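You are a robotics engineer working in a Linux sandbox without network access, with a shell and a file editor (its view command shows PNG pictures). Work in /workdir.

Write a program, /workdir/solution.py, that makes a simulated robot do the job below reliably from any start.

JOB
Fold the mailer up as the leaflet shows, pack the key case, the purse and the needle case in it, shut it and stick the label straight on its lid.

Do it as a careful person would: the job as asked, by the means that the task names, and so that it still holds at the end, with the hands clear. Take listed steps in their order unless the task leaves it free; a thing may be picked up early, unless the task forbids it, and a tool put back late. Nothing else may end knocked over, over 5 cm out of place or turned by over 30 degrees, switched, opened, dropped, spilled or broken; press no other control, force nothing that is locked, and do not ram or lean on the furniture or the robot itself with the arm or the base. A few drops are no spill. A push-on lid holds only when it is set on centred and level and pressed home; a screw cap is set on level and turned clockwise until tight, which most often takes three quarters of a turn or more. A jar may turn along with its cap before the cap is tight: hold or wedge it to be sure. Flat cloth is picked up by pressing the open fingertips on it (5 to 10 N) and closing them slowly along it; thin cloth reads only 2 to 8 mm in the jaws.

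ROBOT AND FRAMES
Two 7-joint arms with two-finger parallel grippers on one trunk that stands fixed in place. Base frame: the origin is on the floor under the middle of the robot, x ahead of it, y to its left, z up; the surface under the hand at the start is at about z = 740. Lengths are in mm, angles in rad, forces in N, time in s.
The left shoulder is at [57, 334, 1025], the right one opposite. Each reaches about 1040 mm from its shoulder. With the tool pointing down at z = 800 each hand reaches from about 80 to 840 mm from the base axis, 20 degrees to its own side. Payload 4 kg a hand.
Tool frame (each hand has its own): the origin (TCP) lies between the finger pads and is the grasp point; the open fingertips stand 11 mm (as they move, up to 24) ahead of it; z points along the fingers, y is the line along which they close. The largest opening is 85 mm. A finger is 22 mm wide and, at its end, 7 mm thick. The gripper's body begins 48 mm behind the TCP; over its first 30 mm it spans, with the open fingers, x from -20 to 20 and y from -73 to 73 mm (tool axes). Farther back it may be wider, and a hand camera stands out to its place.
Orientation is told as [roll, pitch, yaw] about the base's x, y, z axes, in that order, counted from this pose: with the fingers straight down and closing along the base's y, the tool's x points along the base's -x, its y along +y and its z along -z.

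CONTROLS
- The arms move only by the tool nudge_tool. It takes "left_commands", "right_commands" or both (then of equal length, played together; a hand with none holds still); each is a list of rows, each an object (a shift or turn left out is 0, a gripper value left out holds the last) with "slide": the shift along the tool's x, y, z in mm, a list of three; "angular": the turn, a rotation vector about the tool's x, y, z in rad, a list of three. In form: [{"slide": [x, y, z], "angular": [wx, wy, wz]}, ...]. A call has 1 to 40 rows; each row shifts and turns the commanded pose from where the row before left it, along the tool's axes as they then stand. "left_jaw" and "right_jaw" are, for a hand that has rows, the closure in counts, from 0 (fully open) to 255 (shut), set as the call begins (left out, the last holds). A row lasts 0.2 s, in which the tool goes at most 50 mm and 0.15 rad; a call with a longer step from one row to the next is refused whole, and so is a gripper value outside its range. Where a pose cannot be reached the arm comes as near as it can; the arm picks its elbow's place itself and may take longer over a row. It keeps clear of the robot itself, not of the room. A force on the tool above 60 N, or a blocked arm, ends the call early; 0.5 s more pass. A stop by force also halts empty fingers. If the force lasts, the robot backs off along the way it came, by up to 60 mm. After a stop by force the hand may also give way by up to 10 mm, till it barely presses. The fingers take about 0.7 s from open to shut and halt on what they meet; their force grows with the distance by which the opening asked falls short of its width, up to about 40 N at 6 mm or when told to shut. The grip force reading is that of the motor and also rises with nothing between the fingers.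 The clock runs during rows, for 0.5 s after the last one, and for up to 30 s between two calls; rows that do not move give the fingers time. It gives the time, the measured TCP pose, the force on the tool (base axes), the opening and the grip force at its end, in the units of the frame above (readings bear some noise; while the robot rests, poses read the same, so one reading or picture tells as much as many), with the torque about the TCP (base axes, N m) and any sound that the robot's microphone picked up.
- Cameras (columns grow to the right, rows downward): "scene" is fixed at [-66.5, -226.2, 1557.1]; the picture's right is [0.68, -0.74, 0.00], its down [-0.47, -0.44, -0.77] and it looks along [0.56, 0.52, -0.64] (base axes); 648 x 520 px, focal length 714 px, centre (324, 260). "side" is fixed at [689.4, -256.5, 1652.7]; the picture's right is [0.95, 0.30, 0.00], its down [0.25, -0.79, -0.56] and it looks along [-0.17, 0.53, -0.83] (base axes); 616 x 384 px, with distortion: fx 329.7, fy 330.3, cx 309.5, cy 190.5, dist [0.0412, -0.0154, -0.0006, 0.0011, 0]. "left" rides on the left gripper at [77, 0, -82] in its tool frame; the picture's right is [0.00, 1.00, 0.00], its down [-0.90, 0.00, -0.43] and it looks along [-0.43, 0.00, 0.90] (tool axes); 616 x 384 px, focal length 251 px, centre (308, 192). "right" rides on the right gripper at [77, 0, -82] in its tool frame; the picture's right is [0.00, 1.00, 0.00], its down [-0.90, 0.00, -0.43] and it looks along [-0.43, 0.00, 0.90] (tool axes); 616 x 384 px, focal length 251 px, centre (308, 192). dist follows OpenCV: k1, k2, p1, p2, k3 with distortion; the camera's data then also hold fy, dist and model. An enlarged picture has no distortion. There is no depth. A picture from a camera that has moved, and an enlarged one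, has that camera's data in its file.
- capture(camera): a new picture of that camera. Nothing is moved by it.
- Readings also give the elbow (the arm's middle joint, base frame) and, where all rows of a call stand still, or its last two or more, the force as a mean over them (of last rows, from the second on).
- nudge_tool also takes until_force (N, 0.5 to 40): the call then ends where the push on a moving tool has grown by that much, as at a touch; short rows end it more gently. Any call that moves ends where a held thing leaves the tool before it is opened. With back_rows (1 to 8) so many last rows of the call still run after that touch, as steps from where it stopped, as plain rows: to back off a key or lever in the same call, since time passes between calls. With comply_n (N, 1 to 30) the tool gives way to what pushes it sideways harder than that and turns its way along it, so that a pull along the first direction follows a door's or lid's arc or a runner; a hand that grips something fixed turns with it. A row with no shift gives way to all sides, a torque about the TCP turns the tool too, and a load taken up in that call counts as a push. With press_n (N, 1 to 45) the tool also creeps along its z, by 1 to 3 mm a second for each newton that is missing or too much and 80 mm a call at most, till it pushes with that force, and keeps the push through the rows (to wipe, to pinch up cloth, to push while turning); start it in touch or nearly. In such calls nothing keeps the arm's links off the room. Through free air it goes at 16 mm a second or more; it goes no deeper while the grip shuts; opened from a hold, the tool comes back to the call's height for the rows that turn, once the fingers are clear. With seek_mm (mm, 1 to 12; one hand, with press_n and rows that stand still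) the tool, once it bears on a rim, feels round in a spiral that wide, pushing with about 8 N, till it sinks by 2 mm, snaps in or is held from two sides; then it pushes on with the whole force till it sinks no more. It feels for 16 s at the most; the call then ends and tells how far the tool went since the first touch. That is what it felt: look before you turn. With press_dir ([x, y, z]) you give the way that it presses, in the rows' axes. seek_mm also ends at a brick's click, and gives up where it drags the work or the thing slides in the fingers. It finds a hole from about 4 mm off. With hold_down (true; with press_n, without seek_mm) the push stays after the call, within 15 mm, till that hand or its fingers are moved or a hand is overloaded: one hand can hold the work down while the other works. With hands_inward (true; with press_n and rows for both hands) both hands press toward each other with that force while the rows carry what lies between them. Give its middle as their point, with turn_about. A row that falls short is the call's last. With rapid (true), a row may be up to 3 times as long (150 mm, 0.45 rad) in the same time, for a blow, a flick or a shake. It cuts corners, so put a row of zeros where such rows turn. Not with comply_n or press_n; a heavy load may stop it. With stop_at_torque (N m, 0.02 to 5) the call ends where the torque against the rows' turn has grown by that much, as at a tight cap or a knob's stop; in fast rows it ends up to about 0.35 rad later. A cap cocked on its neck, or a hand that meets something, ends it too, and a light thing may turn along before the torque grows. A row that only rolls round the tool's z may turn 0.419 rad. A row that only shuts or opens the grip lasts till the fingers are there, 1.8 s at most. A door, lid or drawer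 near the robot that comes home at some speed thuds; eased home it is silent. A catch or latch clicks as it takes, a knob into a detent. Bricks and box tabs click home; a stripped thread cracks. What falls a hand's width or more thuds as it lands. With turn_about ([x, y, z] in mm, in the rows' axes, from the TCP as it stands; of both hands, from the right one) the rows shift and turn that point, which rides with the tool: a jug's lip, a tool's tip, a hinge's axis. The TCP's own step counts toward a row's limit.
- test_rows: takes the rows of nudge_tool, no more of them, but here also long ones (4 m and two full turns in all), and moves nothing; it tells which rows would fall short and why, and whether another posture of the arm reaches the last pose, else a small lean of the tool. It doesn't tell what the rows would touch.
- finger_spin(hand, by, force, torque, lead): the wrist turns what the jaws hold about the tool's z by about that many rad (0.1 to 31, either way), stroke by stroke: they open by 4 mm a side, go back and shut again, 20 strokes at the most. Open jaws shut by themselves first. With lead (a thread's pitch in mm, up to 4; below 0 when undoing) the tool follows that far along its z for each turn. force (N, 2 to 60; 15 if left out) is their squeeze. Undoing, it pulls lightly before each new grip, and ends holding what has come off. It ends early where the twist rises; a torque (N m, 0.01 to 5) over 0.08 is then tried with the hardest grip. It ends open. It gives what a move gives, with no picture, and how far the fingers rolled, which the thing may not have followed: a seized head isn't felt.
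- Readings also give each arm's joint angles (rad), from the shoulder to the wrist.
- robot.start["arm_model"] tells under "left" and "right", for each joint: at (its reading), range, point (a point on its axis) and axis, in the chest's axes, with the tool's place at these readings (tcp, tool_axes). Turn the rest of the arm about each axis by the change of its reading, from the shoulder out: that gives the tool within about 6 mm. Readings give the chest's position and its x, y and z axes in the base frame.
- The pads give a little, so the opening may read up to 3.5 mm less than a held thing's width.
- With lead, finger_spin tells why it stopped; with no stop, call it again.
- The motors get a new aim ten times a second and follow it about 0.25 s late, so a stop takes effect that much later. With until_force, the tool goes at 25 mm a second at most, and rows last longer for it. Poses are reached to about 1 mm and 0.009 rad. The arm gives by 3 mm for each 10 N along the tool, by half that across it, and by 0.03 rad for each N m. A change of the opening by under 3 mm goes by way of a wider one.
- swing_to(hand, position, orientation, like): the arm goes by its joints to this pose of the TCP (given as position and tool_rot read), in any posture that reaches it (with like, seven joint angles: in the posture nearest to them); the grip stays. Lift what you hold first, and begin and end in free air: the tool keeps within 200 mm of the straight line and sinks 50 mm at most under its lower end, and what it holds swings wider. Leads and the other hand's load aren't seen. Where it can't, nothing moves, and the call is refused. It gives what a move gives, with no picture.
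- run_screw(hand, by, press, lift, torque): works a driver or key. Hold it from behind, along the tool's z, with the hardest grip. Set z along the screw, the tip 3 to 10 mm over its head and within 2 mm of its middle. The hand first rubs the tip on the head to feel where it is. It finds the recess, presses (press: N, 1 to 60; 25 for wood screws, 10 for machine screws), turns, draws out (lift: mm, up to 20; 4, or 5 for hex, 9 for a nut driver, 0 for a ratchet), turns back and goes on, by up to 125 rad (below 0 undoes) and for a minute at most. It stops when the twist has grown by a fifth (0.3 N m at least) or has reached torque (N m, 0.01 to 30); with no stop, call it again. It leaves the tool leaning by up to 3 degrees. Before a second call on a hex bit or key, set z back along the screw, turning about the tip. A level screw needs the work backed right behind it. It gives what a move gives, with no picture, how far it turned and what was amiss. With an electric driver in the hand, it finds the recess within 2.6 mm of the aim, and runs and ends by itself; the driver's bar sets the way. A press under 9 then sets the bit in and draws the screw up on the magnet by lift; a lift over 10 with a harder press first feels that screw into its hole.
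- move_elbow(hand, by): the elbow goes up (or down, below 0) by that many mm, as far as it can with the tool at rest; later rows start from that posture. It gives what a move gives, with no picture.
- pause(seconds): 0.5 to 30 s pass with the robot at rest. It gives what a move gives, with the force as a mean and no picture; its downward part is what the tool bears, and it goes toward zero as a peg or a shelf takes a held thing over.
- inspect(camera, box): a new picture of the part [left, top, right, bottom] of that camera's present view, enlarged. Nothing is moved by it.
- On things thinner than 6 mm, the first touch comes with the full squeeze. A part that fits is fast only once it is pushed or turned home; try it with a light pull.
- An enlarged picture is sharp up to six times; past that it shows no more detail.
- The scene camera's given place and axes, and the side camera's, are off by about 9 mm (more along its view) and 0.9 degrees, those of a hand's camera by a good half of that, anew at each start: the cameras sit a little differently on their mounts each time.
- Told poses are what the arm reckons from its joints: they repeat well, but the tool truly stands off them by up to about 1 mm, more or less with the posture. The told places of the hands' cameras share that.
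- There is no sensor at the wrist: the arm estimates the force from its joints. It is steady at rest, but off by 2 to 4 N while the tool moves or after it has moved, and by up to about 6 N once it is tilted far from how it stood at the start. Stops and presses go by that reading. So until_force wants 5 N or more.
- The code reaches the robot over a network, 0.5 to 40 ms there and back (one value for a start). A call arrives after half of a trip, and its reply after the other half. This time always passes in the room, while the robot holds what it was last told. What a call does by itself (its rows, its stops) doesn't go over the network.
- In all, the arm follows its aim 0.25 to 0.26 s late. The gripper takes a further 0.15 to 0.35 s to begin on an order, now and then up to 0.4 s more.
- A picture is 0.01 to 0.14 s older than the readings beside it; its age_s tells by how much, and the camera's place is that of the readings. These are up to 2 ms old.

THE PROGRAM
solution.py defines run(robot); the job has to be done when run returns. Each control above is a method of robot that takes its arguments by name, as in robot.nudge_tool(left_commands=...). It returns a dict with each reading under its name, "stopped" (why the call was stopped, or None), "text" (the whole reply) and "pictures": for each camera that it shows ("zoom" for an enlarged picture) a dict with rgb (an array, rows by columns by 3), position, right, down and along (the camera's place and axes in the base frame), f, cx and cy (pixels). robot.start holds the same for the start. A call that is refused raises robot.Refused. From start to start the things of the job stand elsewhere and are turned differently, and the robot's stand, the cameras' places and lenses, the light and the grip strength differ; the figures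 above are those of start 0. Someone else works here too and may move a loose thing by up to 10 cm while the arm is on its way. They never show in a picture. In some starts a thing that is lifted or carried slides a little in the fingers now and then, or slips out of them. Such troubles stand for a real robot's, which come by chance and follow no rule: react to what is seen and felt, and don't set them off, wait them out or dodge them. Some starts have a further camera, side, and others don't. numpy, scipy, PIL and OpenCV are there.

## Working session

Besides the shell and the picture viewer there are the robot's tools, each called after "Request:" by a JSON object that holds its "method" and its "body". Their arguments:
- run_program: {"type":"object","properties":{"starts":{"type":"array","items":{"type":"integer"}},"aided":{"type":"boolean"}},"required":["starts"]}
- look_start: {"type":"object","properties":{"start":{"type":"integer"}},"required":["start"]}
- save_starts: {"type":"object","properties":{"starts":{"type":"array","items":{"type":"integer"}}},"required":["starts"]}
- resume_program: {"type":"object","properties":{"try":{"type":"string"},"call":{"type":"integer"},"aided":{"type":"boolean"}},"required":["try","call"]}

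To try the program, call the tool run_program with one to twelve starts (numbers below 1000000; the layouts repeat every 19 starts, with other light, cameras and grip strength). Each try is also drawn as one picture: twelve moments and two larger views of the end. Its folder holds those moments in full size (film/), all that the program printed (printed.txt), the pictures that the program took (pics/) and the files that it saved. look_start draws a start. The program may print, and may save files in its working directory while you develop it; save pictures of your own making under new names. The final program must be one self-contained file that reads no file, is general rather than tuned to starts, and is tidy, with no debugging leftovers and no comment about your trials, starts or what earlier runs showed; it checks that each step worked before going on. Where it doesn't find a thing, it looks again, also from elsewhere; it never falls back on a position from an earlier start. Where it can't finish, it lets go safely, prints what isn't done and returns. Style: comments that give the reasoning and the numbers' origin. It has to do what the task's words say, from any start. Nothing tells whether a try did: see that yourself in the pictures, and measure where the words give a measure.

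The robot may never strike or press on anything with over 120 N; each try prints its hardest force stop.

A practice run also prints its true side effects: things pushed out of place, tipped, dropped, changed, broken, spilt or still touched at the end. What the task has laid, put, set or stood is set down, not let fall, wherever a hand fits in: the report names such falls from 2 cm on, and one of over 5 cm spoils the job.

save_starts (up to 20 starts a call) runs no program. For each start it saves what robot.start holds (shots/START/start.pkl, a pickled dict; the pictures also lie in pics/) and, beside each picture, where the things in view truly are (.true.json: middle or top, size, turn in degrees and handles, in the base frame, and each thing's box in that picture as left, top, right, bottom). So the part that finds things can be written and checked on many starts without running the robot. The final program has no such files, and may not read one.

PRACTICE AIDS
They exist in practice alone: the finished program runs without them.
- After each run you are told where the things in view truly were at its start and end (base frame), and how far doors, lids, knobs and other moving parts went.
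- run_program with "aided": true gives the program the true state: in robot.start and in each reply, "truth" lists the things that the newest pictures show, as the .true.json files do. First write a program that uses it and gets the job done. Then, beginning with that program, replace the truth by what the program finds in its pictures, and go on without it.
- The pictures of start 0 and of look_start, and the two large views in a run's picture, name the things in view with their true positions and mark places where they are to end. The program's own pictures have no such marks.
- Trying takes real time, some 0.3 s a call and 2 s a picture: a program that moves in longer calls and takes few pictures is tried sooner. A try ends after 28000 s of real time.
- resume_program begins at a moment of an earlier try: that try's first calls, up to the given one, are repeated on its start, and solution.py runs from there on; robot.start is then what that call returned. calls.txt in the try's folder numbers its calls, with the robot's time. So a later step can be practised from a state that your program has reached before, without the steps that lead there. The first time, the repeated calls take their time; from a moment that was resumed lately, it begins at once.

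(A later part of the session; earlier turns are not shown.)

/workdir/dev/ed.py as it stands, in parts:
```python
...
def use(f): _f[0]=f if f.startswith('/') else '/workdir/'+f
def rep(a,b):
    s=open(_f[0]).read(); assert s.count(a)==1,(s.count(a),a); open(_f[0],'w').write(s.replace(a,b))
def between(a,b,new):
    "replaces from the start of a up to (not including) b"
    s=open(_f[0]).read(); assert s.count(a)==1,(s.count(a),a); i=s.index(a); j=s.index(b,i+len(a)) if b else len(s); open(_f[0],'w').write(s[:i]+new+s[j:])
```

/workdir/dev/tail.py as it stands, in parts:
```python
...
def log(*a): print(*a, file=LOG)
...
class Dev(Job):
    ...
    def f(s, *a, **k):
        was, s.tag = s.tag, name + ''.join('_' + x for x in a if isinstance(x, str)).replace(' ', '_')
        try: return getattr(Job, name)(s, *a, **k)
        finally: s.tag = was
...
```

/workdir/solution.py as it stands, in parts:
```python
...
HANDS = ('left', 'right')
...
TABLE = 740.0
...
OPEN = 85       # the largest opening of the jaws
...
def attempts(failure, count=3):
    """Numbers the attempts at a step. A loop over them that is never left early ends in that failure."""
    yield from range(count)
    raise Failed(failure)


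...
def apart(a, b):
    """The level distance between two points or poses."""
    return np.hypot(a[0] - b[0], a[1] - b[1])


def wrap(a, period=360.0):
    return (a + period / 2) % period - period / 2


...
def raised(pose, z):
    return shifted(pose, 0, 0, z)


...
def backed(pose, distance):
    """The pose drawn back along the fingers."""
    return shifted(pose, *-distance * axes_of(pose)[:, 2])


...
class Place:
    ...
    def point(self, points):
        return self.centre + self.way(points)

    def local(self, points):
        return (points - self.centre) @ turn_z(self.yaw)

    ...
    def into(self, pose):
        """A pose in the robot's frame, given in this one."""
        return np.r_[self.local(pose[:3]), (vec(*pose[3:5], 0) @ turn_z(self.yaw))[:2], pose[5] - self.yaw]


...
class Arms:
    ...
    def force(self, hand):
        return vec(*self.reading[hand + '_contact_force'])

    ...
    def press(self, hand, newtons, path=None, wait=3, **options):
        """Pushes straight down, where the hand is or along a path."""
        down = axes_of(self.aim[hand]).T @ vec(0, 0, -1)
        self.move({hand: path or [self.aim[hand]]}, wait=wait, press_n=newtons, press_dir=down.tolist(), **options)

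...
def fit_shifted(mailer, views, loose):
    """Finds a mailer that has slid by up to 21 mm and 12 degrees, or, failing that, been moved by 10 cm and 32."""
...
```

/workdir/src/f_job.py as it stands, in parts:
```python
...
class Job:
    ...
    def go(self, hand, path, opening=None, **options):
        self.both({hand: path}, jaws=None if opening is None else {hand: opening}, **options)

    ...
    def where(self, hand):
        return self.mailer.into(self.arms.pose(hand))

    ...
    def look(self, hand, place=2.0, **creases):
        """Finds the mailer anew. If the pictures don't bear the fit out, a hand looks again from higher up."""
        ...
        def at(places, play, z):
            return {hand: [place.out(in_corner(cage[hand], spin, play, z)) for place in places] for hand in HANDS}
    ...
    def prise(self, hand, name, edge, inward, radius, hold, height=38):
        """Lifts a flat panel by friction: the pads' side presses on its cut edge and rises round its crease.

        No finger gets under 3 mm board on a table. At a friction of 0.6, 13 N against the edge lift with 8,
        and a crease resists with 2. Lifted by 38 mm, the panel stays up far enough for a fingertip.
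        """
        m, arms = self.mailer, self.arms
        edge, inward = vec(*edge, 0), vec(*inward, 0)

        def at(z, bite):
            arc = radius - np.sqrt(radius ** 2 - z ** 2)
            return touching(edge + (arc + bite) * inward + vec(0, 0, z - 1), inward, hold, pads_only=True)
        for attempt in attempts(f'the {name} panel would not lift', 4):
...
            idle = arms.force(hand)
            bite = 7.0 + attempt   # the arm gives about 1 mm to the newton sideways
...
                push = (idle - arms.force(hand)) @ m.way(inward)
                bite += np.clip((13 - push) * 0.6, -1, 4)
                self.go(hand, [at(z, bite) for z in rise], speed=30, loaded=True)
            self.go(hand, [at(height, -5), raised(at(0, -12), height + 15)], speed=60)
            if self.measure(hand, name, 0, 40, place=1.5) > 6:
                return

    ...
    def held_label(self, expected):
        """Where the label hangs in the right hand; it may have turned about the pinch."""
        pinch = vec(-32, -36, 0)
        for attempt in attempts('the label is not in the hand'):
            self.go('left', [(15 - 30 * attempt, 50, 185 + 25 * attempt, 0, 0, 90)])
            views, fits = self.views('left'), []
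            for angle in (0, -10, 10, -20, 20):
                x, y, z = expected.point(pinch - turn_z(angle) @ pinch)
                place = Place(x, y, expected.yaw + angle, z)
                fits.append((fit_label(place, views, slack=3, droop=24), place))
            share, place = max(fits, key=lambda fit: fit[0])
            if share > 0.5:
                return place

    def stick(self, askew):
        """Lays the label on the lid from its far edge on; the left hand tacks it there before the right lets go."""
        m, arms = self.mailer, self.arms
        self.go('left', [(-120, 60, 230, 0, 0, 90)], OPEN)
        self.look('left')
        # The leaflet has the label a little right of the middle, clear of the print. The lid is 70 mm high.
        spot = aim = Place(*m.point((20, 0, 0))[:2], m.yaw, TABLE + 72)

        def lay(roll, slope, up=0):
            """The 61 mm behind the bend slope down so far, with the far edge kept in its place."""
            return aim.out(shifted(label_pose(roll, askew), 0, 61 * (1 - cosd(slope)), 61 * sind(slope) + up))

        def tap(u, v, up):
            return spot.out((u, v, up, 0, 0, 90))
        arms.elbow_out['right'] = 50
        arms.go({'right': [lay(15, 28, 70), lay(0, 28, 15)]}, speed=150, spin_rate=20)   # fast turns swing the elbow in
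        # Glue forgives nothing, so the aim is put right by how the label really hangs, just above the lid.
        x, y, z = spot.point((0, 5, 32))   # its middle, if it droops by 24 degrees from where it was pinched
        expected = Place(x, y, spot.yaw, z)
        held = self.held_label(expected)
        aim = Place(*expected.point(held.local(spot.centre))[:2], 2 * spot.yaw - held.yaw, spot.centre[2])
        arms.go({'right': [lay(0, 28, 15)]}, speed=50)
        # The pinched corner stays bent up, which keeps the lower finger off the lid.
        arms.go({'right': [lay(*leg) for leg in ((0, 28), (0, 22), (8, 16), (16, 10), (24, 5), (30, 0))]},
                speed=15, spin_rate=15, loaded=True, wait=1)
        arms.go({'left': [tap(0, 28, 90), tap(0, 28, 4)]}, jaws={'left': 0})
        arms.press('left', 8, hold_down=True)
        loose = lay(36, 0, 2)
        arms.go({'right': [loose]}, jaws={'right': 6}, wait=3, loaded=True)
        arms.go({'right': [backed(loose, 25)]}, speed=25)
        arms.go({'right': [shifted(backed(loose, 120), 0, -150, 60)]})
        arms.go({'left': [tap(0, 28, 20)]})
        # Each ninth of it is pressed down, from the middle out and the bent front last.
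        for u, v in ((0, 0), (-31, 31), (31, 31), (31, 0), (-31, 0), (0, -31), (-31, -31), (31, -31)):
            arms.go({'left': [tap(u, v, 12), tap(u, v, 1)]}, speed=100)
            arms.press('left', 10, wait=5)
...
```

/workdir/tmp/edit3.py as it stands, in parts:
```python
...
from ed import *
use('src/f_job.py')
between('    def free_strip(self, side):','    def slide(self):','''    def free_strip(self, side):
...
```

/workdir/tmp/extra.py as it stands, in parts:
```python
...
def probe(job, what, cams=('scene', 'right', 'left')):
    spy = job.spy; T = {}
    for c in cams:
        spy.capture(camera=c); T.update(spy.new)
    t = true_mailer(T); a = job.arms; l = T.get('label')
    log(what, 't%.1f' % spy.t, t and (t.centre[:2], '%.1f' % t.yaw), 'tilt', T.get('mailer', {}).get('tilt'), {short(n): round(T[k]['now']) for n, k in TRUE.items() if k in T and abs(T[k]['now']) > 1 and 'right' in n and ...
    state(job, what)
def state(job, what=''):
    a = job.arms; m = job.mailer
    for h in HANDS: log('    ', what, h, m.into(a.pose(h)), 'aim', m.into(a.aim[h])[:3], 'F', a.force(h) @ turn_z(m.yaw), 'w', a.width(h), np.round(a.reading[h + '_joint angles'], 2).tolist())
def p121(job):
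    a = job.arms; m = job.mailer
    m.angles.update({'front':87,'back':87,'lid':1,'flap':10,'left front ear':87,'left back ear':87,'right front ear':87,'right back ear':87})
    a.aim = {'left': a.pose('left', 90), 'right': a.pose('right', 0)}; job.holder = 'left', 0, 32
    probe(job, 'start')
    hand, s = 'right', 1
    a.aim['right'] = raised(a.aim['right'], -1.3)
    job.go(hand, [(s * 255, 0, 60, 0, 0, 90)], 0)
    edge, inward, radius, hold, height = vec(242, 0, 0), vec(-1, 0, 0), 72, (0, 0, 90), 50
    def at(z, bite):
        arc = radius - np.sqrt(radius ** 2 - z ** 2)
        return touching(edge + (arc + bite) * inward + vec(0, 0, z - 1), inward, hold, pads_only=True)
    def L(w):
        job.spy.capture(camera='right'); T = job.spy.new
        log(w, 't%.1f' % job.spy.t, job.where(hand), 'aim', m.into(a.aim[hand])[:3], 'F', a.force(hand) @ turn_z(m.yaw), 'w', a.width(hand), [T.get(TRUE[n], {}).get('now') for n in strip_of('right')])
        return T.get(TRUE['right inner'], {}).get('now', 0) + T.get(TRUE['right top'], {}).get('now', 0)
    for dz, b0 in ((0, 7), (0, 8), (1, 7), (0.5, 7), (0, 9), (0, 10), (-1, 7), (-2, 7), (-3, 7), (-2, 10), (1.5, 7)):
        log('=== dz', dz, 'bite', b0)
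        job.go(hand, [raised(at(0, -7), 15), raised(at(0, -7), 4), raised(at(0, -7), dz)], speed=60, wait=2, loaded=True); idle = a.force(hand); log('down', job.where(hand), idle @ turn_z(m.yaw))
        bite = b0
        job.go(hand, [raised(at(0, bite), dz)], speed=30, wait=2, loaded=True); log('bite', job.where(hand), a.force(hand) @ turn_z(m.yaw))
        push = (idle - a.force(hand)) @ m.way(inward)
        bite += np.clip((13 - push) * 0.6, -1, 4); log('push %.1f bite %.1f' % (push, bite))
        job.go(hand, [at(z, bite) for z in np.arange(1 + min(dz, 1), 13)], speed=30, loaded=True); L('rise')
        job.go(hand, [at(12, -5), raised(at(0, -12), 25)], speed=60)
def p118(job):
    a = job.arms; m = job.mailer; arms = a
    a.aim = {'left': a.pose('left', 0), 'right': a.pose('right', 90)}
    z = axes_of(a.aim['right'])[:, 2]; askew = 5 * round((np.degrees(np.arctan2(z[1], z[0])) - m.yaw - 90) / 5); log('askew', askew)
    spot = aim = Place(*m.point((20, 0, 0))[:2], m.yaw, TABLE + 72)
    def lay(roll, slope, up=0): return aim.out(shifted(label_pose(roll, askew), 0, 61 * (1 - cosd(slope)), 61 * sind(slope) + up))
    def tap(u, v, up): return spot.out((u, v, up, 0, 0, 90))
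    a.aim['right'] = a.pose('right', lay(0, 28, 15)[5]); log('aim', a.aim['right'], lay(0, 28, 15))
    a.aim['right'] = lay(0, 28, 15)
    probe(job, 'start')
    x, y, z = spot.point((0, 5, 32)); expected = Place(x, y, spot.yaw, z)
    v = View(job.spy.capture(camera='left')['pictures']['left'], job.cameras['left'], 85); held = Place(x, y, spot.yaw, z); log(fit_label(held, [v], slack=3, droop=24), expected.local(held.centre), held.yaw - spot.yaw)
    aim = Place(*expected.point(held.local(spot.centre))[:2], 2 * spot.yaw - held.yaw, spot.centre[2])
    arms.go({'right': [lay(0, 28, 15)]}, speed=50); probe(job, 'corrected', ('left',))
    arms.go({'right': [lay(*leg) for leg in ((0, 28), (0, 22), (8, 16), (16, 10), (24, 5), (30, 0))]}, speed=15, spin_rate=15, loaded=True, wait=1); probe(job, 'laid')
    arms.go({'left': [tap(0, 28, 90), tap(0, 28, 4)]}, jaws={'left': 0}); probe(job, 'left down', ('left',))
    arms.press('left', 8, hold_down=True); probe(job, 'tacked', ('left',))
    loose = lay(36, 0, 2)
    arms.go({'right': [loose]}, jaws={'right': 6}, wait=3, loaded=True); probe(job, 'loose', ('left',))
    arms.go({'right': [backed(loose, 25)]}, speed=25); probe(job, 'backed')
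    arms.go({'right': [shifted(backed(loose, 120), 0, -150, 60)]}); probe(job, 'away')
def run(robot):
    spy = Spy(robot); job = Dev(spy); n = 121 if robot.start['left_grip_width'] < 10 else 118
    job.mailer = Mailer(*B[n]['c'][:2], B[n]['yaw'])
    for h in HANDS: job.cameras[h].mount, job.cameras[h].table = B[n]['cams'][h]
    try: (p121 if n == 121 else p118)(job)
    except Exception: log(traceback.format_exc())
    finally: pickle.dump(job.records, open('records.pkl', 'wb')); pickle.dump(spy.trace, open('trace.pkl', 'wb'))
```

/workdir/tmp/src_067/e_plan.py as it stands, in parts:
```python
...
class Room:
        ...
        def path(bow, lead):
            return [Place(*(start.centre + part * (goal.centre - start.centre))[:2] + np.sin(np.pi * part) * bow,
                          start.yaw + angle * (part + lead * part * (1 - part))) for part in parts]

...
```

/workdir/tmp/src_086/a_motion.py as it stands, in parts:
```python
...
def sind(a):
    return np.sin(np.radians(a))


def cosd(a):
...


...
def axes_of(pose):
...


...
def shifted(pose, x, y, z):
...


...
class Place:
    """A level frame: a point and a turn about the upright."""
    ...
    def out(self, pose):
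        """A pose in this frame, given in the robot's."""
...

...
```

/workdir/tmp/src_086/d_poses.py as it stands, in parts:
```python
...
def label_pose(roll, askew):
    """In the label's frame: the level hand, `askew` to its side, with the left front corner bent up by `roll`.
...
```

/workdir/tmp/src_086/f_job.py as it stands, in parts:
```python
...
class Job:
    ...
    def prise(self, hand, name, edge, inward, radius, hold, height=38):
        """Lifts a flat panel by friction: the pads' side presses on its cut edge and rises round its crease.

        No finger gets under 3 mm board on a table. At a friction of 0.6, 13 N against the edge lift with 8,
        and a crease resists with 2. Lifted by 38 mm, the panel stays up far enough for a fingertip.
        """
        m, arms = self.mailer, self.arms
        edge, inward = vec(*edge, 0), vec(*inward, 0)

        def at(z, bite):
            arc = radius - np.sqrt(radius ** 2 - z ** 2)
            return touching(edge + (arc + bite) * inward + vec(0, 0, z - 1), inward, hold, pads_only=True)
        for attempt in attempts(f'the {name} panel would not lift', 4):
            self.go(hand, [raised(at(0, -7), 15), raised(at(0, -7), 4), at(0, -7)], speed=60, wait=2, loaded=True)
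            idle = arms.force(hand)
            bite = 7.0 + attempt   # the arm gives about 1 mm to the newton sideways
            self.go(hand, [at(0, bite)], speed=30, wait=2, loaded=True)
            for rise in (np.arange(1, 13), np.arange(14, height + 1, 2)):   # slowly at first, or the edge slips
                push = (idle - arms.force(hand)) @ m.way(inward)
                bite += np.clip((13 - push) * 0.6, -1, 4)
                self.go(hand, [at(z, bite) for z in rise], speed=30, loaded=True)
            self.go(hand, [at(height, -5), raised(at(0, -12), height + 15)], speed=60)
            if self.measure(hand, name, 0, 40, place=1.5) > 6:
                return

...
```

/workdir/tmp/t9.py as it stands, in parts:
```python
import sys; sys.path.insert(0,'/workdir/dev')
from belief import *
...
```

```bash
cd /workdir; python - <<'E'
import sys; sys.path.insert(0,'/workdir/dev')
from ed import *
use('src/f_job.py')
rep('''            self.go(hand, [raised(at(0, -7), 15), raised(at(0, -7), 4), at(0, -7)], speed=60, wait=2, loaded=True)
            idle = arms.force(hand)
            bite = 7.0 + attempt   # the arm gives about 1 mm to the newton sideways
            self.go(hand, [at(0, bite)], speed=30, wait=2, loaded=True)
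            for rise in (np.arange(1, 13), np.arange(14, height + 1, 2)):   # slowly at first, or the edge slips
''','''            # Half a mm clear of the table the tips would ride up on the board, and the hand may be 2 mm off its aim.
            low = -2 - attempt
            self.go(hand, [raised(at(0, -7), 15), raised(at(0, -7), 4), at(low, -7)], speed=60, wait=2, loaded=True)
            idle = arms.force(hand)
            bite = 7.0 + attempt   # the arm gives about 1 mm to the newton sideways
            self.go(hand, [at(low, bite)], speed=30, wait=2, loaded=True)
            for rise in (np.arange(low + 1, 13), np.arange(14, height + 1, 2)):   # slowly at first, or the edge slips
''')
E
grep -n "def prise" -A28 src/f_job.py; cat src/*.py dev/tail.py tmp/extra.py > solution.py; python -m py_compile solution.py
```

```text
355:    def prise(self, hand, name, edge, inward, radius, hold, height=38):
356-        """Lifts a flat panel by friction: the pads' side presses on its cut edge and rises round its crease.
357-
358-        No finger gets under 3 mm board on a table. At a friction of 0.6, 13 N against the edge lift with 8,
359-        and a crease resists with 2. Lifted by 38 mm, the panel stays up far enough for a fingertip.
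360-        """
361-        m, arms = self.mailer, self.arms
362-        edge, inward = vec(*edge, 0), vec(*inward, 0)
363-
364-        def at(z, bite):
365-            arc = radius - np.sqrt(radius ** 2 - z ** 2)
366-            return touching(edge + (arc + bite) * inward + vec(0, 0, z - 1), inward, hold, pads_only=True)
367-        for attempt in attempts(f'the {name} panel would not lift', 4):
368-            # Half a mm clear of the table the tips would ride up on the board, and the hand may be 2 mm off its aim.
369-            low = -2 - attempt
370-            self.go(hand, [raised(at(0, -7), 15), raised(at(0, -7), 4), at(low, -7)], speed=60, wait=2, loaded=True)
371-            idle = arms.force(hand)
372-            bite = 7.0 + attempt   # the arm gives about 1 mm to the newton sideways
373-            self.go(hand, [at(low, bite)], speed=30, wait=2, loaded=True)
374-            for rise in (np.arange(low + 1, 13), np.arange(14, height + 1, 2)):   # slowly at first, or the edge slips
375-                push = (idle - arms.force(hand)) @ m.way(inward)
376-                bite += np.clip((13 - push) * 0.6, -1, 4)
377-                self.go(hand, [at(z, bite) for z in rise], speed=30, loaded=True)
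378-            self.go(hand, [at(height, -5), raised(at(0, -12), height + 15)], speed=60)
379-            if self.measure(hand, name, 0, 40, place=1.5) > 6:
380-                return
381-
382-    def front_wall(self):
383-        """The left hand prises the wall up beside its thumb notch and pushes it over; the right pins the bottom."""
--
430:        def prise():
431-            self.prise('left', 'flap', (0, FLAP_EDGE), (0, -1), FLAP_LENGTH, hold)
432-        self.go('right', [(130, 60, 135, 25, -28, 90)])
433-        self.go('left', [(-40, -60, 130, 0, 0, 90), (-30, 200, 110, 0, 0, 90), (0, 290, 100, *hold)], 0)
434-        self.hold('right', (0, LID_CREASE + 24.8, 7, 25, -28, 90), over=30)
435-        self.look('left', place=4)
436-        self.go('left', [(0, 325, 30, *hold)])
437-        prise()
438-        for _ in attempts('the flap was not caught'):
439-            self.go('left', [(0, 290, 70, 0, 0, 90), (0, 275, 70, 0, 0, 180)], OPEN)
440-            self.arms.set_elbow('left')
441-            if self.pinch_flap(12):
442-                break
443-            self.go('left', [(0, 275, 90, 0, 0, 180), (0, 290, 90, *hold)])
444-            if self.measure('left', 'flap', 0, 70, place=2) < 10:
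445-                self.go('left', [(0, 325, 30, *hold)], 0)
446-                prise()
447-        self.let_go()
448-
449-    def pull_lid(self):
450-        """Pulls the back wall up by the flap, with the lid taut: a push on the lid would bend its crease instead."""
451-        def pull(fold):
452-            taut = FLAP_CREASE - END_CREASE + 0.8
453-            return vec(0, END_CREASE + taut * cosd(fold), PINCHED + taut * sind(fold), 0, -max(0, fold - 90) / 2, 180)
454-        # At 116 degrees the lid is about to meet the holding hand; that leaves the wall at about 55.
455-        folds = [fold for fold in (*range(0, 101, 10), 108, 116) if fold >= self.mailer.angles['back']]
456-        self.go('left', [*map(pull, folds)], speed=80, loaded=True)
457-        self.arms.wait(6)
458-        self.go('left', [pull(fold) for fold in (108, 100, 90, 80, 72)], speed=120, loaded=True)
```

Request:
{"method": "resume_program", "body": {"try": "086_start118", "call": 546, "aided": true}}

```text
start 118: the program ran to its end; ended at 1028 s after 24 calls; force stops 0; side effects: or label is still touched; picture: runs/090_start118/film.png
truly, at the start (base frame, mm): mailer middle [593.0, 240.0, 741.0], turned -105.0 degrees; key case middle [422.0, 522.0, 748.0], turned 95.0 degrees; mailer inside top [597.0, 239.0, 743.0], turned -105.0 degrees; purse middle [479.0, 633.0, 749.0], turned 39.0 degrees; needle case middle [509.0, 483.0, 748.0], turned -123.0 degrees; label middle [727.0, -20.0, 815.0], turned -127.0 degrees; mailer right front ear middle [471.0, 145.0, 741.0], turned to -0.0 degrees (shut 90.0, open 0.0); mailer right inner wall middle [540.0, 39.0, 741.0], turned to 0.0 degrees (shut 90.0, open 0.0); mailer right wall top middle [550.0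, 75.0, 741.0], turned to 0.0 degrees (shut 90.0, open 0.0); mailer right outer wall middle [560.0, 111.0, 741.0], turned to 0.0 degrees (shut 90.0, open 0.0); lid middle [30.0, 650.0, 1093.0], turned 0.0 degrees; button tin middle [30.0, 650.0, 1017.0], turned 0.0 degrees; mailer front wall middle [501.0, 264.0, 741.0], turned to 0.0 degrees (shut 90.0, open 0.0); top frame middle [465.0, -255.0, 761.0], turned -90.0 degrees; mailer left front ear middle [533.0, 383.0, 741.0], turned to -0.0 degrees (shut 90.0, open 0.0); mailer right back ear middle [654.0, 97.0, 741.0], turned to 0.0 degrees (shut 90.0, open 0.0)
truly, at the end (base frame, mm): mailer middle [606.0, 237.0, 741.0], turned -93.0 degrees; key case middle [602.0, 238.0, 751.0], turned 178.0 degrees; mailer inside top [610.0, 237.0, 743.0], turned -93.0 degrees; purse middle [604.0, 236.0, 769.0], turned -5.0 degrees; needle case middle [613.0, 235.0, 786.0], turned 178.0 degrees; label middle [606.0, 222.0, 811.0], turned -93.0 degrees; mailer lid middle [607.0, 237.0, 808.0], turned to 91.1 degrees (shut 90.0, open 0.0); mailer back wall middle [667.0, 234.0, 776.0], turned to 91.1 degrees (shut 90.0, open 0.0); mailer right wall top middle [602.0, 142.0, 810.0], turned to 94.0 degrees (shut 90.0, open 0.0); mailer right lid wing middle [603.0, 149.0, 782.0], turned to 88.2 degrees (shut 90.0, open 0.0); mailer right inner wall middle [602.0, 145.0, 776.0], turned to 86.3 degrees (shut 90.0, open 0.0); mailer right back ear middle [635.0, 141.0, 774.0], turned to 89.6 degrees (shut 90.0, open 0.0); mailer tuck flap middle [548.0, 240.0, 775.0], turned to 88.4 degrees (shut 90.0, open 0.0); mailer right outer wall middle [602.0, 139.0, 776.0], turned to 89.6 degrees (shut 90.0, open 0.0); mailer front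 wall middle [542.0, 240.0, 776.0], turned to 85.8 degrees (shut 90.0, open 0.0); mailer left wall top middle [611.0, 332.0, 810.0], turned to 91.3 degrees (shut 90.0, open 0.0)
truly, parts that move: mailer right front ear turns from 90 (shut) to 0 (open) degrees: -0 at the start, -18.1 to 148.2 on the way, 89.5 at the end; mailer right inner wall turns from 90 (shut) to 0 (open) degrees: 0 at the start, 0 to 137 on the way, 86.3 at the end; mailer right wall top turns from 90 (shut) to 0 (open) degrees: 0 at the start, -0.4 to 94.3 on the way, 94 at the end; mailer right outer wall turns from 90 (shut) to 0 (open) degrees: 0 at the start, -0.1 to 90.5 on the way, 89.6 at the end; mailer front wall turns from 90 (shut) to 0 (open) degrees: 0 at the start, 0 to 143 on the way, 85.8 at the end; mailer left front ear turns from 90 (shut) to 0 (open) degrees: -0 at the start, -18.1 to 148.4 on the way, 89.5 at the end; mailer right back ear turns from 90 (shut) to 0 (open) degrees: 0 at the start, -25.5 to 149.3 on the way, 89.6 at the end; mailer left inner wall turns from 90 (shut) to 0 (open) degrees: 0 at the start, 0 to 138.2 on the way, 88.9 at the end
```

```bash
cd /workdir; cat runs/090_start118/log.txt
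```

```text
askew 30
aim [578.4 262.8 858.1 -78.7 -39.5 116.5] [579.1 264.3 856.4 -78.7 -39.4 116.6]
start t0.0 (array([604.7, 238.2]), '-93.0') tilt 0 {'rt': 94, 'rw': 88} ([607.0, 221.0, 847.0], -95.0, 23, [825.0, 868.0])
     start left [ 15.4  50.4 185.6  -0.3  -0.2  89.9] aim [ 15.4  50.4 185.6] F [-1.6  1.  -1.5] w 85.2 [0.15, 0.78, -0.06, 1.01, 0.04, 1.35, -0.14]
     start right [-19.9 -26.4 118.1  44.1 -76.2 209.9] aim [-21.5 -25.9 116.4] F [ 0.7 -0.6  1.9] w 0.4 [0.7, 1.39, -0.68, 1.58, 2.82, 1.56, -0.87]
0.82258064 [-0.5 -1.4  1.3] 1.5202725947260518
corrected t1013.2 (array([604.7, 238.2]), '-93.0') tilt 0 {'rt': 94, 'rw': 88} ([608.0, 219.0, 846.0], -96.0, 23, [825.0, 868.0])
     corrected left [ 15.5  50.4 185.6  -0.3  -0.2  89.9] aim [ 15.4  50.4 185.6] F [-1.4  1.  -1.2] w 85.2 [0.15, 0.78, -0.06, 1.01, 0.04, 1.35, -0.14]
     corrected right [-19.4 -24.1 117.9  42.  -77.4 208.3] aim [-19.4 -24.1 117.9] F [-0.6 -1.2  1.8] w 0.4 [0.71, 1.39, -0.69, 1.56, 2.79, 1.57, -0.86]
laid t1019.5 (array([606.3, 237. ]), '-92.8') tilt 0 {'rt': 94} ([606.0, 222.0, 819.0], -93.0, 2, [810.0, 828.0])
     laid left [ 15.5  50.4 185.5  -0.3  -0.2  89.9] aim [ 15.4  50.4 185.6] F [-1.6  2.5 -0.9] w 85.2 [0.15, 0.78, -0.06, 1.01, 0.04, 1.35, -0.14]
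     laid right [-22.7 -27.6  80.7  33.8 -52.5 196.6] aim [-21.8 -28.   81.6] F [-0.1  0.2  3. ] w 0.4 [0.58, 1.25, -0.87, 1.56, 2.44, 1.13, -0.82]
left down t1021.0 (array([606.3, 237. ]), '-93.0') tilt 0 {'rt': 94, 'ri': 86, 'rw': 88} ([606.0, 222.0, 819.0], -93.0, 2, [810.0, 828.0])
     left down left [19.4 28.3 75.6  0.4 -0.1 90.3] aim [20. 28. 76.] F [ 0.2  0.4 -0.7] w 0.0 [0.17, 0.83, -0.05, 1.27, 0.05, 1.04, -0.17]
     left down right [-22.7 -27.5  80.8  33.8 -52.5 196.6] aim [-21.8 -28.   81.6] F [0.4 0.3 2.1] w 0.4 [0.58, 1.25, -0.87, 1.56, 2.44, 1.13, -0.82]
tacked t1022.3 (array([606.3, 237. ]), '-93.0') tilt 0 {'rt': 94, 'ri': 86, 'rw': 88} ([606.0, 222.0, 818.0], -93.0, 0, [809.0, 827.0])
     tacked left [19.6 28.4 71.3  0.4 -0.4 90.3] aim [19.6 28.4 71.3] F [ 0.  -2.5  8.4] w 0.0 [0.17, 0.83, -0.05, 1.28, 0.05, 1.02, -0.17]
     tacked right [-22.6 -27.6  79.8  33.8 -52.4 196.5] aim [-21.8 -28.   81.6] F [0.5 1.  0.5] w 0.4 [0.58, 1.25, -0.87, 1.56, 2.44, 1.12, -0.83]
loose t1023.7 (array([606.3, 237. ]), '-93.0') tilt 0 {'rt': 94, 'ri': 86, 'rw': 88} ([606.0, 222.0, 820.0], -93.0, 0, [809.0, 831.0])
     loose left [19.6 28.4 71.2  0.4 -0.4 90.3] aim [19.6 28.4 71.3] F [-0.3 -2.5  8.3] w 0.0 [0.17, 0.83, -0.05, 1.28, 0.05, 1.02, -0.17]
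     loose right [-22.6 -26.3  84.6  32.9 -47.  194.5] aim [-21.8 -27.   85.1] F [0.3 0.  1.7] w 5.6 [0.53, 1.22, -0.91, 1.53, 2.32, 1.02, -0.76]
backed t1025.2 (array([606.4, 237. ]), '-92.7') tilt 0 {'ro': 90, 'rt': 94, 'ri': 86, 'rw': 88} ([606.0, 222.0, 811.0], -93.0, 0, [809.0, 813.0])
     backed left [19.6 28.5 71.2  0.4 -0.4 90.3] aim [19.6 28.4 71.3] F [-0.4 -2.3  8.8] w 0.0 [0.17, 0.83, -0.05, 1.28, 0.05, 1.02, -0.17]
     backed right [-10.3 -43.3  97.9  33.  -47.  194.4] aim [ -9.8 -44.3  98.6] F [-0.7  0.1  1.5] w 5.6 [0.52, 1.17, -0.92, 1.61, 2.31, 1.06, -0.79]
away t1027.7 (array([606.4, 237. ]), '-92.7') tilt 0 {'ro': 90, 'rt': 94, 'ri': 86, 'rw': 88} ([606.0, 222.0, 811.0], -93.0, 0, [809.0, 813.0])
     away left [19.6 28.5 71.2  0.4 -0.3 90.3] aim [19.6 28.4 71.3] F [-0.9 -2.2  7.5] w 0.0 [0.17, 0.84, -0.05, 1.28, 0.05, 1.02, -0.17]
     away right [184.3 -99.9 209.5  32.9 -46.9 194.5] aim [184.3 -99.9 209.5] F [-0.6 -1.   1.4] w 5.6 [0.12, 0.75, -1.14, 2.23, 2.22, 1.07, -0.95]
```

```bash
cd /workdir; grep -n "def hand_points\|def gripper\|links" dev/*.py | head; cat > tmp/t10.py <<'E'
import sys; sys.path.insert(0,'/workdir/dev')
from lib import *
def pts():
    P=[]
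    for s in (-1,1):
        for h,y,xs in [(0,6.3,11),(6.5,12.5,7),(37,6.3,11),(40,12.5,7)]+[(46+44*k,31+31*k,14) for k in np.linspace(0,1,23)]+[(40+6*k,12.5+18.5*k,14) for k in (0,.5)]:
            for x in np.linspace(-xs,xs,5): P.append((x,s*y,-h))
    return np.array(P)
G=pts()
spot=Place(20,0,0,72)
def lay(roll,slope,askew,up=0): return spot.out(shifted(label_pose(roll,askew),0,61*(1-cosd(slope)),61*sind(slope)+up))
def clear(p):
    W=p[:3]+G@axes_of(p).T
    d=np.maximum(np.c_[np.abs(W[:,0])-99,np.abs(W[:,1]+1.5)-64.5,W[:,2]-70],-99)
    sd=np.where(d.max(1)>0,np.linalg.norm(np.maximum(d,0),axis=1),d.max(1)); k=sd.argmin(); return sd[k],G[k],W[k]
for legs in (((0,28),(0,22),(8,16),(16,10),(24,5),(30,0)),((4,28),(10,22),(17,16),(24,10),(30,5),(35,0))):
  for askew in (0,15,25,30,40):
    print(askew,*['%.1f(h%d v%d)'%((c:=clear(lay(*l,askew)))[0],-c[1][2],c[2][1]) for l in legs])
E
python tmp/t10.py
```

```text
0 7.2(h46 v-72) 8.3(h43 v-72) 10.9(h6 v-38) 8.4(h6 v-41) 6.9(h6 v-42) 4.5(h6 v-42)
15 2.7(h46 v-67) 4.4(h46 v-70) 9.2(h43 v-71) 7.8(h6 v-39) 6.1(h6 v-40) 3.4(h6 v-40)
25 0.3(h50 v-66) -0.7(h46 v-65) 4.9(h46 v-70) 7.4(h6 v-37) 5.4(h6 v-39) 2.6(h6 v-39)
30 -1.1(h52 v-64) -3.7(h46 v-62) 1.9(h46 v-67) 5.8(h46 v-71) 5.1(h6 v-38) 2.2(h6 v-38)
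40 -4.6(h56 v-60) -6.4(h50 v-58) -3.3(h46 v-61) -0.6(h46 v-65) 1.8(h46 v-67) 1.4(h6 v-37)
0 11.0(h46 v-74) 15.8(h46 v-79) 15.1(h6 v-39) 12.2(h6 v-41) 9.8(h6 v-42) 6.8(h6 v-42)
15 7.2(h46 v-69) 11.1(h46 v-74) 14.5(h6 v-38) 11.3(h6 v-39) 8.7(h6 v-40) 5.7(h6 v-40)
25 4.2(h50 v-68) 7.1(h46 v-69) 10.5(h46 v-73) 10.7(h6 v-38) 8.0(h6 v-39) 4.8(h6 v-39)
30 2.4(h52 v-67) 5.3(h48 v-68) 8.0(h46 v-70) 10.4(h46 v-73) 7.6(h6 v-38) 4.3(h6 v-38)
40 -1.2(h58 v-64) 1.1(h54 v-67) 3.6(h50 v-68) 4.9(h46 v-67) 5.5(h46 v-68) 3.3(h6 v-37)
```

```bash
cd /workdir; python - <<'E'
s=open('tmp/extra.py').read()
a=s.index("    arms.go({'right': [lay(0, 28, 15)]}, speed=50)"); b=s.index("def run(robot)")
s=s[:a]+'''    arms.go({'right': [lay(0, 28, 15)]}, speed=50); probe(job, 'corrected', ('left',))
    a.aim['right'] = m.out(shifted(m.into(a.aim['right']), 0, -1.2, 2.0))   # the hand stands 2 lower and 1.2 farther than it is thought to
    for leg in LEGS(askew):
        arms.go({'right': [lay(*leg)]}, speed=15, spin_rate=15, loaded=True); probe(job, str(leg), ('left',))
    if len(LEGS(askew)) == 6: return
    arms.go({'left': [tap(0, 28, 90), tap(0, 28, 4)]}, jaws={'left': 0})
    arms.press('left', 8, hold_down=True)
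    loose = lay(36, 0, 2)
    arms.go({'right': [loose]}, jaws={'right': 6}, wait=3, loaded=True); probe(job, 'loose', ('left',))
    arms.go({'right': [backed(loose, 25)]}, speed=25); probe(job, 'backed', ('left',))
LEGS = lambda askew: ((0, 28), (0, 22), (8, 16), (16, 10), (24, 5), (30, 0))
'''+s[b:]
s=s.replace("for h in HANDS: log('    ', what, h,","for h in HANDS[1:]: log('    ', what, h,").replace("probe(job, 'start')\n    x, y, z","x, y, z")
open('tmp/extra.py','w').write(s)
E
cat src/*.py dev/tail.py tmp/extra.py > solution.py; python -m py_compile solution.py
cat >> tmp/t10.py <<'E'
print()
for askew in (0,10,15,20,25,30,35,40):
    lift=max(0,askew-10)/2
    legs=[(r+lift*(0.4+0.6*s/28), s*(1+lift/28)) for r,s in ((0,28),(0,22),(8,16),(16,10),(24,5),(30,0))]
    print(askew,*['(%d,%d) %.1f'%(*l,clear(lay(*l,askew))[0]) for l in legs], 'above %.1f'%clear(lay(0,28,askew,15))[0], 'loose %.1f'%clear(lay(36,0,askew,2))[0])
E
python tmp/t10.py | tail -8
```

```text
0 (0,28) 7.2 (0,22) 8.3 (8,16) 10.9 (16,10) 8.4 (24,5) 6.9 (30,0) 4.5 above 18.1 loose 9.3
10 (0,28) 4.3 (0,22) 6.3 (8,16) 10.7 (16,10) 8.0 (24,5) 6.4 (30,0) 3.8 above 16.3 loose 8.5
15 (2,30) 6.8 (2,23) 4.7 (9,17) 10.4 (17,10) 9.4 (25,5) 7.1 (31,0) 3.9 above 15.1 loose 8.1
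20 (5,33) 9.6 (4,25) 5.1 (11,18) 9.5 (19,11) 10.8 (26,5) 7.8 (32,0) 3.9 above 13.6 loose 7.6
25 (7,35) 12.2 (6,27) 7.1 (13,20) 9.7 (20,12) 11.9 (27,6) 8.5 (33,0) 3.9 above 11.9 loose 7.2
30 (10,38) 14.6 (8,29) 8.8 (15,21) 10.8 (22,13) 11.2 (29,6) 9.1 (34,0) 3.9 above 9.8 loose 6.7
35 (12,40) 16.4 (10,31) 10.2 (17,23) 11.8 (23,14) 10.9 (30,7) 9.6 (35,0) 3.8 above 7.4 loose 6.2
40 (15,43) 17.9 (13,33) 11.2 (19,24) 12.5 (25,15) 11.0 (31,7) 9.6 (36,0) 3.7 above 4.5 loose 5.7
```

Request:
{"method": "resume_program", "body": {"try": "086_start118", "call": 546, "aided": true}}

```text
start 118: the program ran to its end; ended at 1022 s after 15 calls; force stops 0; side effects: or label is still touched; picture: runs/091_start118/film.png
truly, at the start (base frame, mm): mailer middle [593.0, 240.0, 741.0], turned -105.0 degrees; key case middle [422.0, 522.0, 748.0], turned 95.0 degrees; mailer inside top [597.0, 239.0, 743.0], turned -105.0 degrees; purse middle [479.0, 633.0, 749.0], turned 39.0 degrees; needle case middle [509.0, 483.0, 748.0], turned -123.0 degrees; label middle [727.0, -20.0, 815.0], turned -127.0 degrees; mailer right front ear middle [471.0, 145.0, 741.0], turned to -0.0 degrees (shut 90.0, open 0.0); mailer right inner wall middle [540.0, 39.0, 741.0], turned to 0.0 degrees (shut 90.0, open 0.0); mailer right wall top middle [550.0, 75.0, 741.0], turned to 0.0 degrees (shut 90.0, open 0.0); mailer right outer wall middle [560.0, 111.0, 741.0], turned to 0.0 degrees (shut 90.0, open 0.0); lid middle [30.0, 650.0, 1093.0], turned 0.0 degrees; button tin middle [30.0, 650.0, 1017.0], turned 0.0 degrees; mailer front wall middle [501.0, 264.0, 741.0], turned to 0.0 degrees (shut 90.0, open 0.0); top frame middle [465.0, -255.0, 761.0], turned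 -90.0 degrees; mailer left front ear middle [533.0, 383.0, 741.0], turned to -0.0 degrees (shut 90.0, open 0.0); mailer right back ear middle [654.0, 97.0, 741.0], turned to 0.0 degrees (shut 90.0, open 0.0)
truly, at the end (base frame, mm): label middle [607.0, 220.0, 819.0], turned -93.0 degrees; mailer lid middle [606.0, 237.0, 808.0], turned to 91.1 degrees (shut 90.0, open 0.0); mailer tuck flap middle [547.0, 240.0, 775.0], turned to 88.5 degrees (shut 90.0, open 0.0); mailer front wall middle [542.0, 240.0, 776.0], turned to 85.6 degrees (shut 90.0, open 0.0); mailer left wall top middle [610.0, 332.0, 810.0], turned to 91.5 degrees (shut 90.0, open 0.0); mailer left front ear middle [574.0, 334.0, 777.0], turned to 89.5 degrees (shut 90.0, open 0.0); mailer left lid wing middle [611.0, 325.0, 782.0], turned to 88.1 degrees (shut 90.0, open 0.0); mailer left inner wall middle [610.0, 329.0, 776.0], turned to 88.9 degrees (shut 90.0, open 0.0); mailer left outer wall middle [610.0, 335.0, 776.0], turned to 89.6 degrees (shut 90.0, open 0.0); mailer right wall top middle [602.0, 142.0, 810.0], turned to 94.1 degrees (shut 90.0, open 0.0); mailer back wall middle [667.0, 234.0, 776.0], turned to 91.1 degrees (shut 90.0, open 0.0); mailer right lid wing middle [603.0, 149.0, 782.0], turned to 88.3 degrees (shut 90.0, open 0.0); mailer right front ear middle [565.0, 144.0, 777.0], turned to 89.5 degrees (shut 90.0, open 0.0); mailer right inner wall middle [602.0, 145.0, 776.0], turned to 86.1 degrees (shut 90.0, open 0.0); mailer right outer wall middle [602.0, 139.0, 776.0], turned to 89.6 degrees (shut 90.0, open 0.0); label feeder middle [755.0, -43.0, 777.0], turned -127.0 degrees
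truly, parts that move: mailer right front ear turns from 90 (shut) to 0 (open) degrees: -0 at the start, -0 to 89.5 on the way, 89.5 at the end; mailer right inner wall turns from 90 (shut) to 0 (open) degrees: 0 at the start, 0 to 86.1 on the way, 86.1 at the end; mailer right wall top turns from 90 (shut) to 0 (open) degrees: 0 at the start, 0 to 94.1 on the way, 94.1 at the end; mailer right outer wall turns from 90 (shut) to 0 (open) degrees: 0 at the start, 0 to 89.6 on the way, 89.6 at the end; mailer front wall turns from 90 (shut) to 0 (open) degrees: 0 at the start, 0 to 85.6 on the way, 85.6 at the end; mailer left front ear turns from 90 (shut) to 0 (open) degrees: -0 at the start, -0 to 89.5 on the way, 89.5 at the end; mailer right back ear turns from 90 (shut) to 0 (open) degrees: 0 at the start, 0 to 0 on the way, 0 at the end; mailer lid turns from 90 (shut) to 0 (open) degrees: 91.1 at the start, 91.1 to 91.1 on the way, 91.1 at the end
```

```bash
cd /workdir; cut -c1-170 runs/091_start118/log.txt
```

```text
askew 30
aim [578.4 262.8 858.1 -78.8 -39.5 116.4] [579.1 264.3 856.4 -78.7 -39.4 116.6]
0.8235879 [-0.7 -1.6  1.4] 1.5696005523448378
corrected t1013.1 (array([604.8, 238.2]), '-93.0') tilt 0 {'ro': 90, 'rt': 94, 'ri': 86, 'rw': 88} ([609.0, 220.0, 846.0], -96.0, 23, [824.0, 868.0])
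     corrected right [-20.2 -23.6 117.4  41.9 -77.5 208.2] aim [-21.6 -23.1 116.4] F [-0.5 -1.2  2.1] w 0.4 [0.72, 1.4, -0.69, 1.55, 2.79, 1.57, -0.86]
(0, 28) t1014.9 (array([605.4, 238.4]), '-93.2') tilt 0 {'ro': 90, 'rt': 94, 'ri': 86, 'rw': 88} ([610.0, 221.0, 834.0], -96.0, 23, [812.0, 856.0])
     (0, 28) right [-20.7 -22.3 106.1  41.9 -77.2 208.3] aim [-21.6 -23.1 101.4] F [ 0.7 -2.1 10.1] w 0.4 [0.75, 1.39, -0.62, 1.54, 2.76, 1.55, -0.92]
(0, 22) t1016.0 (array([605.4, 238.4]), '-93.2') tilt 0 {'ro': 90, 'rt': 94, 'ri': 86, 'rw': 88} ([608.0, 221.0, 833.0], -96.0, 23, [811.0, 855.0])
     (0, 22) right [-20.9 -24.6 104.4  41.9 -77.4 208.3] aim [-21.7 -25.8  95.7] F [ 0.8 -0.5 13.6] w 0.4 [0.76, 1.4, -0.61, 1.53, 2.76, 1.55, -0.93]
(8, 16) t1017.3 (array([605.8, 237. ]), '-92.5') tilt 0 {'ro': 90, 'rt': 94, 'ri': 86, 'rw': 88} ([608.0, 219.0, 824.0], -94.0, 15, [811.0, 836.0])
     (8, 16) right [-19.6 -26.5  92.   39.6 -71.  204.9] aim [-21.8 -27.7  92.1] F [-1.4 -0.3  2.2] w 0.4 [0.71, 1.36, -0.68, 1.57, 2.7, 1.46, -0.93]
(16, 10) t1019.4 (array([605.8, 237. ]), '-92.5') tilt 0 {'ro': 90, 'rt': 94, 'ri': 86, 'rw': 88} ([608.0, 220.0, 822.0], -93.0, 10, [812.0, 832.0])
     (16, 10) right [-20.5 -27.2  87.4  37.1 -64.3 201.4] aim [-21.8 -28.5  88.3] F [-0.4 -0.1  2.8] w 0.4 [0.67, 1.31, -0.74, 1.58, 2.62, 1.34, -0.92]
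(24, 5) t1020.8 (array([605.8, 237. ]), '-92.5') tilt 0 {'ro': 90, 'rt': 94, 'ri': 86, 'rw': 88} ([608.0, 220.0, 821.0], -93.0, 6, [812.0, 830.0])
     (24, 5) right [-20.2 -26.5  84.3  35.  -57.8 198.5] aim [-21.8 -28.4  85.3] F [ 0.4 -0.2  1.9] w 0.4 [0.61, 1.27, -0.82, 1.58, 2.53, 1.23, -0.87]
(30, 0) t1021.9 (array([605.8, 237. ]), '-92.5') tilt 0 {'ro': 90, 'rt': 94, 'ri': 86, 'rw': 88} ([607.0, 220.0, 819.0], -93.0, 0, [810.0, 827.0])
     (30, 0) right [-20.6 -26.9  80.2  34.  -52.3 196.3] aim [-21.8 -27.7  81.6] F [ 0.  -0.5  3.1] w 0.4 [0.57, 1.25, -0.87, 1.57, 2.44, 1.12, -0.83]
```

```bash
cd /workdir; cat >> tmp/t10.py <<'E'
print()
for askew in (-20,0,15,30,40):
    legs=[(0,28,22),(8,36,11),(16,44,0),*[(*l,0) for l in np.linspace((16,38),(32,0),5)]]
    print(askew,*['(%d,%d) %.1f'%(*l[:2],clear(lay(l[0],l[1],askew,l[2]))[0]) for l in legs])
E
python tmp/t10.py | tail -5
python - <<'E'
import sys; sys.path.insert(0,'/workdir/dev')
from ed import *
use('src/f_job.py')
rep('''        """Where the label hangs in the right hand; it may have turned about the pinch."""''',
    '''        """Where the label hangs in the right hand, as it may have turned about the pinch. Finds the box anew too."""''')
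rep('''            if share > 0.5:
                return place
''','''            if share > 0.5:
                fit_shifted(self.mailer, views, {'place': 2})
                return place
''')
between('''        self.go('left', [(-120, 60, 230, 0, 0, 90)], OPEN)
        self.look('left')
''','''        arms.go({'left': [tap(0, 28, 90), tap(0, 28, 4)]}''','''
        def lay(roll, slope, up=0):
            """The 61 mm behind the bend slope down so far, with the far edge kept in its place."""
            return aim.out(shifted(label_pose(roll, askew), 0, 61 * (1 - cosd(slope)), 61 * sind(slope) + up))

        def tap(u, v, up):
            return spot.out((u, v, up, 0, 0, 90))
        arms.elbow_out['right'] = 50
        for _ in attempts('the box did not stay where it was seen'):
            self.go('left', [(-120, 60, 230, 0, 0, 90)], OPEN)
            self.look('left')
            # The leaflet has the label a little right of the middle, clear of the print. The lid is 70 mm high.
            spot = aim = Place(*m.point((20, 0, 0))[:2], m.yaw, TABLE + 72)
            arms.go({'right': [lay(15, 28, 70), lay(0, 28, 22)]}, speed=150, spin_rate=20)   # faster swings the elbow
            # Glue forgives nothing, so the aim is put right by how the label really hangs, just above the lid.
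            x, y, z = spot.point((0, 5, 39))   # its middle, if it droops by 24 degrees from where it was pinched
            expected = Place(x, y, spot.yaw, z)
            held = self.held_label(expected)
            if apart(m.point((20, 0, 0)), spot.centre) < 6 and abs(wrap(m.yaw - spot.yaw)) < 3:
                break
            arms.go({'right': [lay(15, 28, 70)]})
        aim = Place(*expected.point(held.local(spot.centre))[:2], 2 * spot.yaw - held.yaw, spot.centre[2])
        arms.go({'right': [lay(0, 28, 22), lay(16, 44, 4)]}, speed=50, spin_rate=15)
        # The pinched corner stays bent up, which keeps the lower finger off the lid and its link off the front wall.
        arms.go({'right': [lay(*leg) for leg in np.linspace((16, 38), (32, 0), 5)]},
                speed=15, spin_rate=15, loaded=True, wait=1)
''')
s=open('tmp/extra.py').read()
a=s.index("    x, y, z = spot.point((0, 5, 32))"); b=s.index("def run(robot)")
s=s[:a]+'''    real = a.go
    def go(paths, **o):
        real(paths, **o)
        if 'right' in paths: probe(job, 'r', ('left',))
    a.go = go
    job.stick(askew)
'''+s[b:]
open('tmp/extra.py','w').write(s)
E
grep -n "def stick" -A48 src/f_job.py; cat src/*.py dev/tail.py tmp/extra.py > solution.py; python -m py_compile solution.py
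```

```text
-20 (0,28) 19.3 (8,36) 24.7 (16,44) 29.4 (16,38) 26.1 (20,28) 24.5 (24,19) 20.3 (28,9) 12.2 (32,0) 3.9
0 (0,28) 23.9 (8,36) 29.2 (16,44) 33.9 (16,38) 30.6 (20,28) 28.8 (24,19) 21.4 (28,9) 13.6 (32,0) 5.4
15 (0,28) 20.9 (8,36) 26.2 (16,44) 30.9 (16,38) 27.6 (20,28) 25.8 (24,19) 20.6 (28,9) 12.6 (32,0) 4.3
30 (0,28) 15.4 (8,36) 20.7 (16,44) 25.3 (16,38) 22.3 (20,28) 21.0 (24,19) 17.4 (28,9) 11.5 (32,0) 3.1
40 (0,28) 9.8 (8,36) 15.1 (16,44) 19.7 (16,38) 17.1 (20,28) 16.2 (24,19) 13.1 (28,9) 8.1 (32,0) 2.2
896:    def stick(self, askew):
897-        """Lays the label on the lid from its far edge on; the left hand tacks it there before the right lets go."""
898-        m, arms = self.mailer, self.arms
899-
900-        def lay(roll, slope, up=0):
901-            """The 61 mm behind the bend slope down so far, with the far edge kept in its place."""
902-            return aim.out(shifted(label_pose(roll, askew), 0, 61 * (1 - cosd(slope)), 61 * sind(slope) + up))
903-
904-        def tap(u, v, up):
905-            return spot.out((u, v, up, 0, 0, 90))
906-        arms.elbow_out['right'] = 50
907-        for _ in attempts('the box did not stay where it was seen'):
908-            self.go('left', [(-120, 60, 230, 0, 0, 90)], OPEN)
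909-            self.look('left')
910-            # The leaflet has the label a little right of the middle, clear of the print. The lid is 70 mm high.
911-            spot = aim = Place(*m.point((20, 0, 0))[:2], m.yaw, TABLE + 72)
912-            arms.go({'right': [lay(15, 28, 70), lay(0, 28, 22)]}, speed=150, spin_rate=20)   # faster swings the elbow
913-            # Glue forgives nothing, so the aim is put right by how the label really hangs, just above the lid.
914-            x, y, z = spot.point((0, 5, 39))   # its middle, if it droops by 24 degrees from where it was pinched
915-            expected = Place(x, y, spot.yaw, z)
916-            held = self.held_label(expected)
917-            if apart(m.point((20, 0, 0)), spot.centre) < 6 and abs(wrap(m.yaw - spot.yaw)) < 3:
918-                break
919-            arms.go({'right': [lay(15, 28, 70)]})
920-        aim = Place(*expected.point(held.local(spot.centre))[:2], 2 * spot.yaw - held.yaw, spot.centre[2])
921-        arms.go({'right': [lay(0, 28, 22), lay(16, 44, 4)]}, speed=50, spin_rate=15)
922-        # The pinched corner stays bent up, which keeps the lower finger off the lid and its link off the front wall.
923-        arms.go({'right': [lay(*leg) for leg in np.linspace((16, 38), (32, 0), 5)]},
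924-                speed=15, spin_rate=15, loaded=True, wait=1)
925-        arms.go({'left': [tap(0, 28, 90), tap(0, 28, 4)]}, jaws={'left': 0})
926-        arms.press('left', 8, hold_down=True)
927-        loose = lay(36, 0, 2)
928-        arms.go({'right': [loose]}, jaws={'right': 6}, wait=3, loaded=True)
929-        arms.go({'right': [backed(loose, 25)]}, speed=25)
930-        arms.go({'right': [shifted(backed(loose, 120), 0, -150, 60)]})
931-        arms.go({'left': [tap(0, 28, 20)]})
932-        # Each ninth of it is pressed down, from the middle out and the bent front last.
933-        for u, v in ((0, 0), (-31, 31), (31, 31), (31, 0), (-31, 0), (0, -31), (-31, -31), (31, -31)):
934-            arms.go({'left': [tap(u, v, 12), tap(u, v, 1)]}, speed=100)
935-            arms.press('left', 10, wait=5)
936-            arms.go({'left': [tap(u, v, 12)]}, speed=100)
937-        self.check_label(spot)
938-
939-    def check_label(self, spot):
940-        """The box has to show as shut, and the label square to it and wholly on the 174 by 120 mm lid."""
941-        m = self.mailer
942-        for attempt in attempts('the label does not lie straight on the lid'):
943-            self.go('left', [(-10 - 30 * attempt, -50, 200 + 30 * attempt, 0, -15, 90)], OPEN)
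944-            views, label = self.views('left'), Place(*spot.centre[:2], spot.yaw, TABLE + 71)
```

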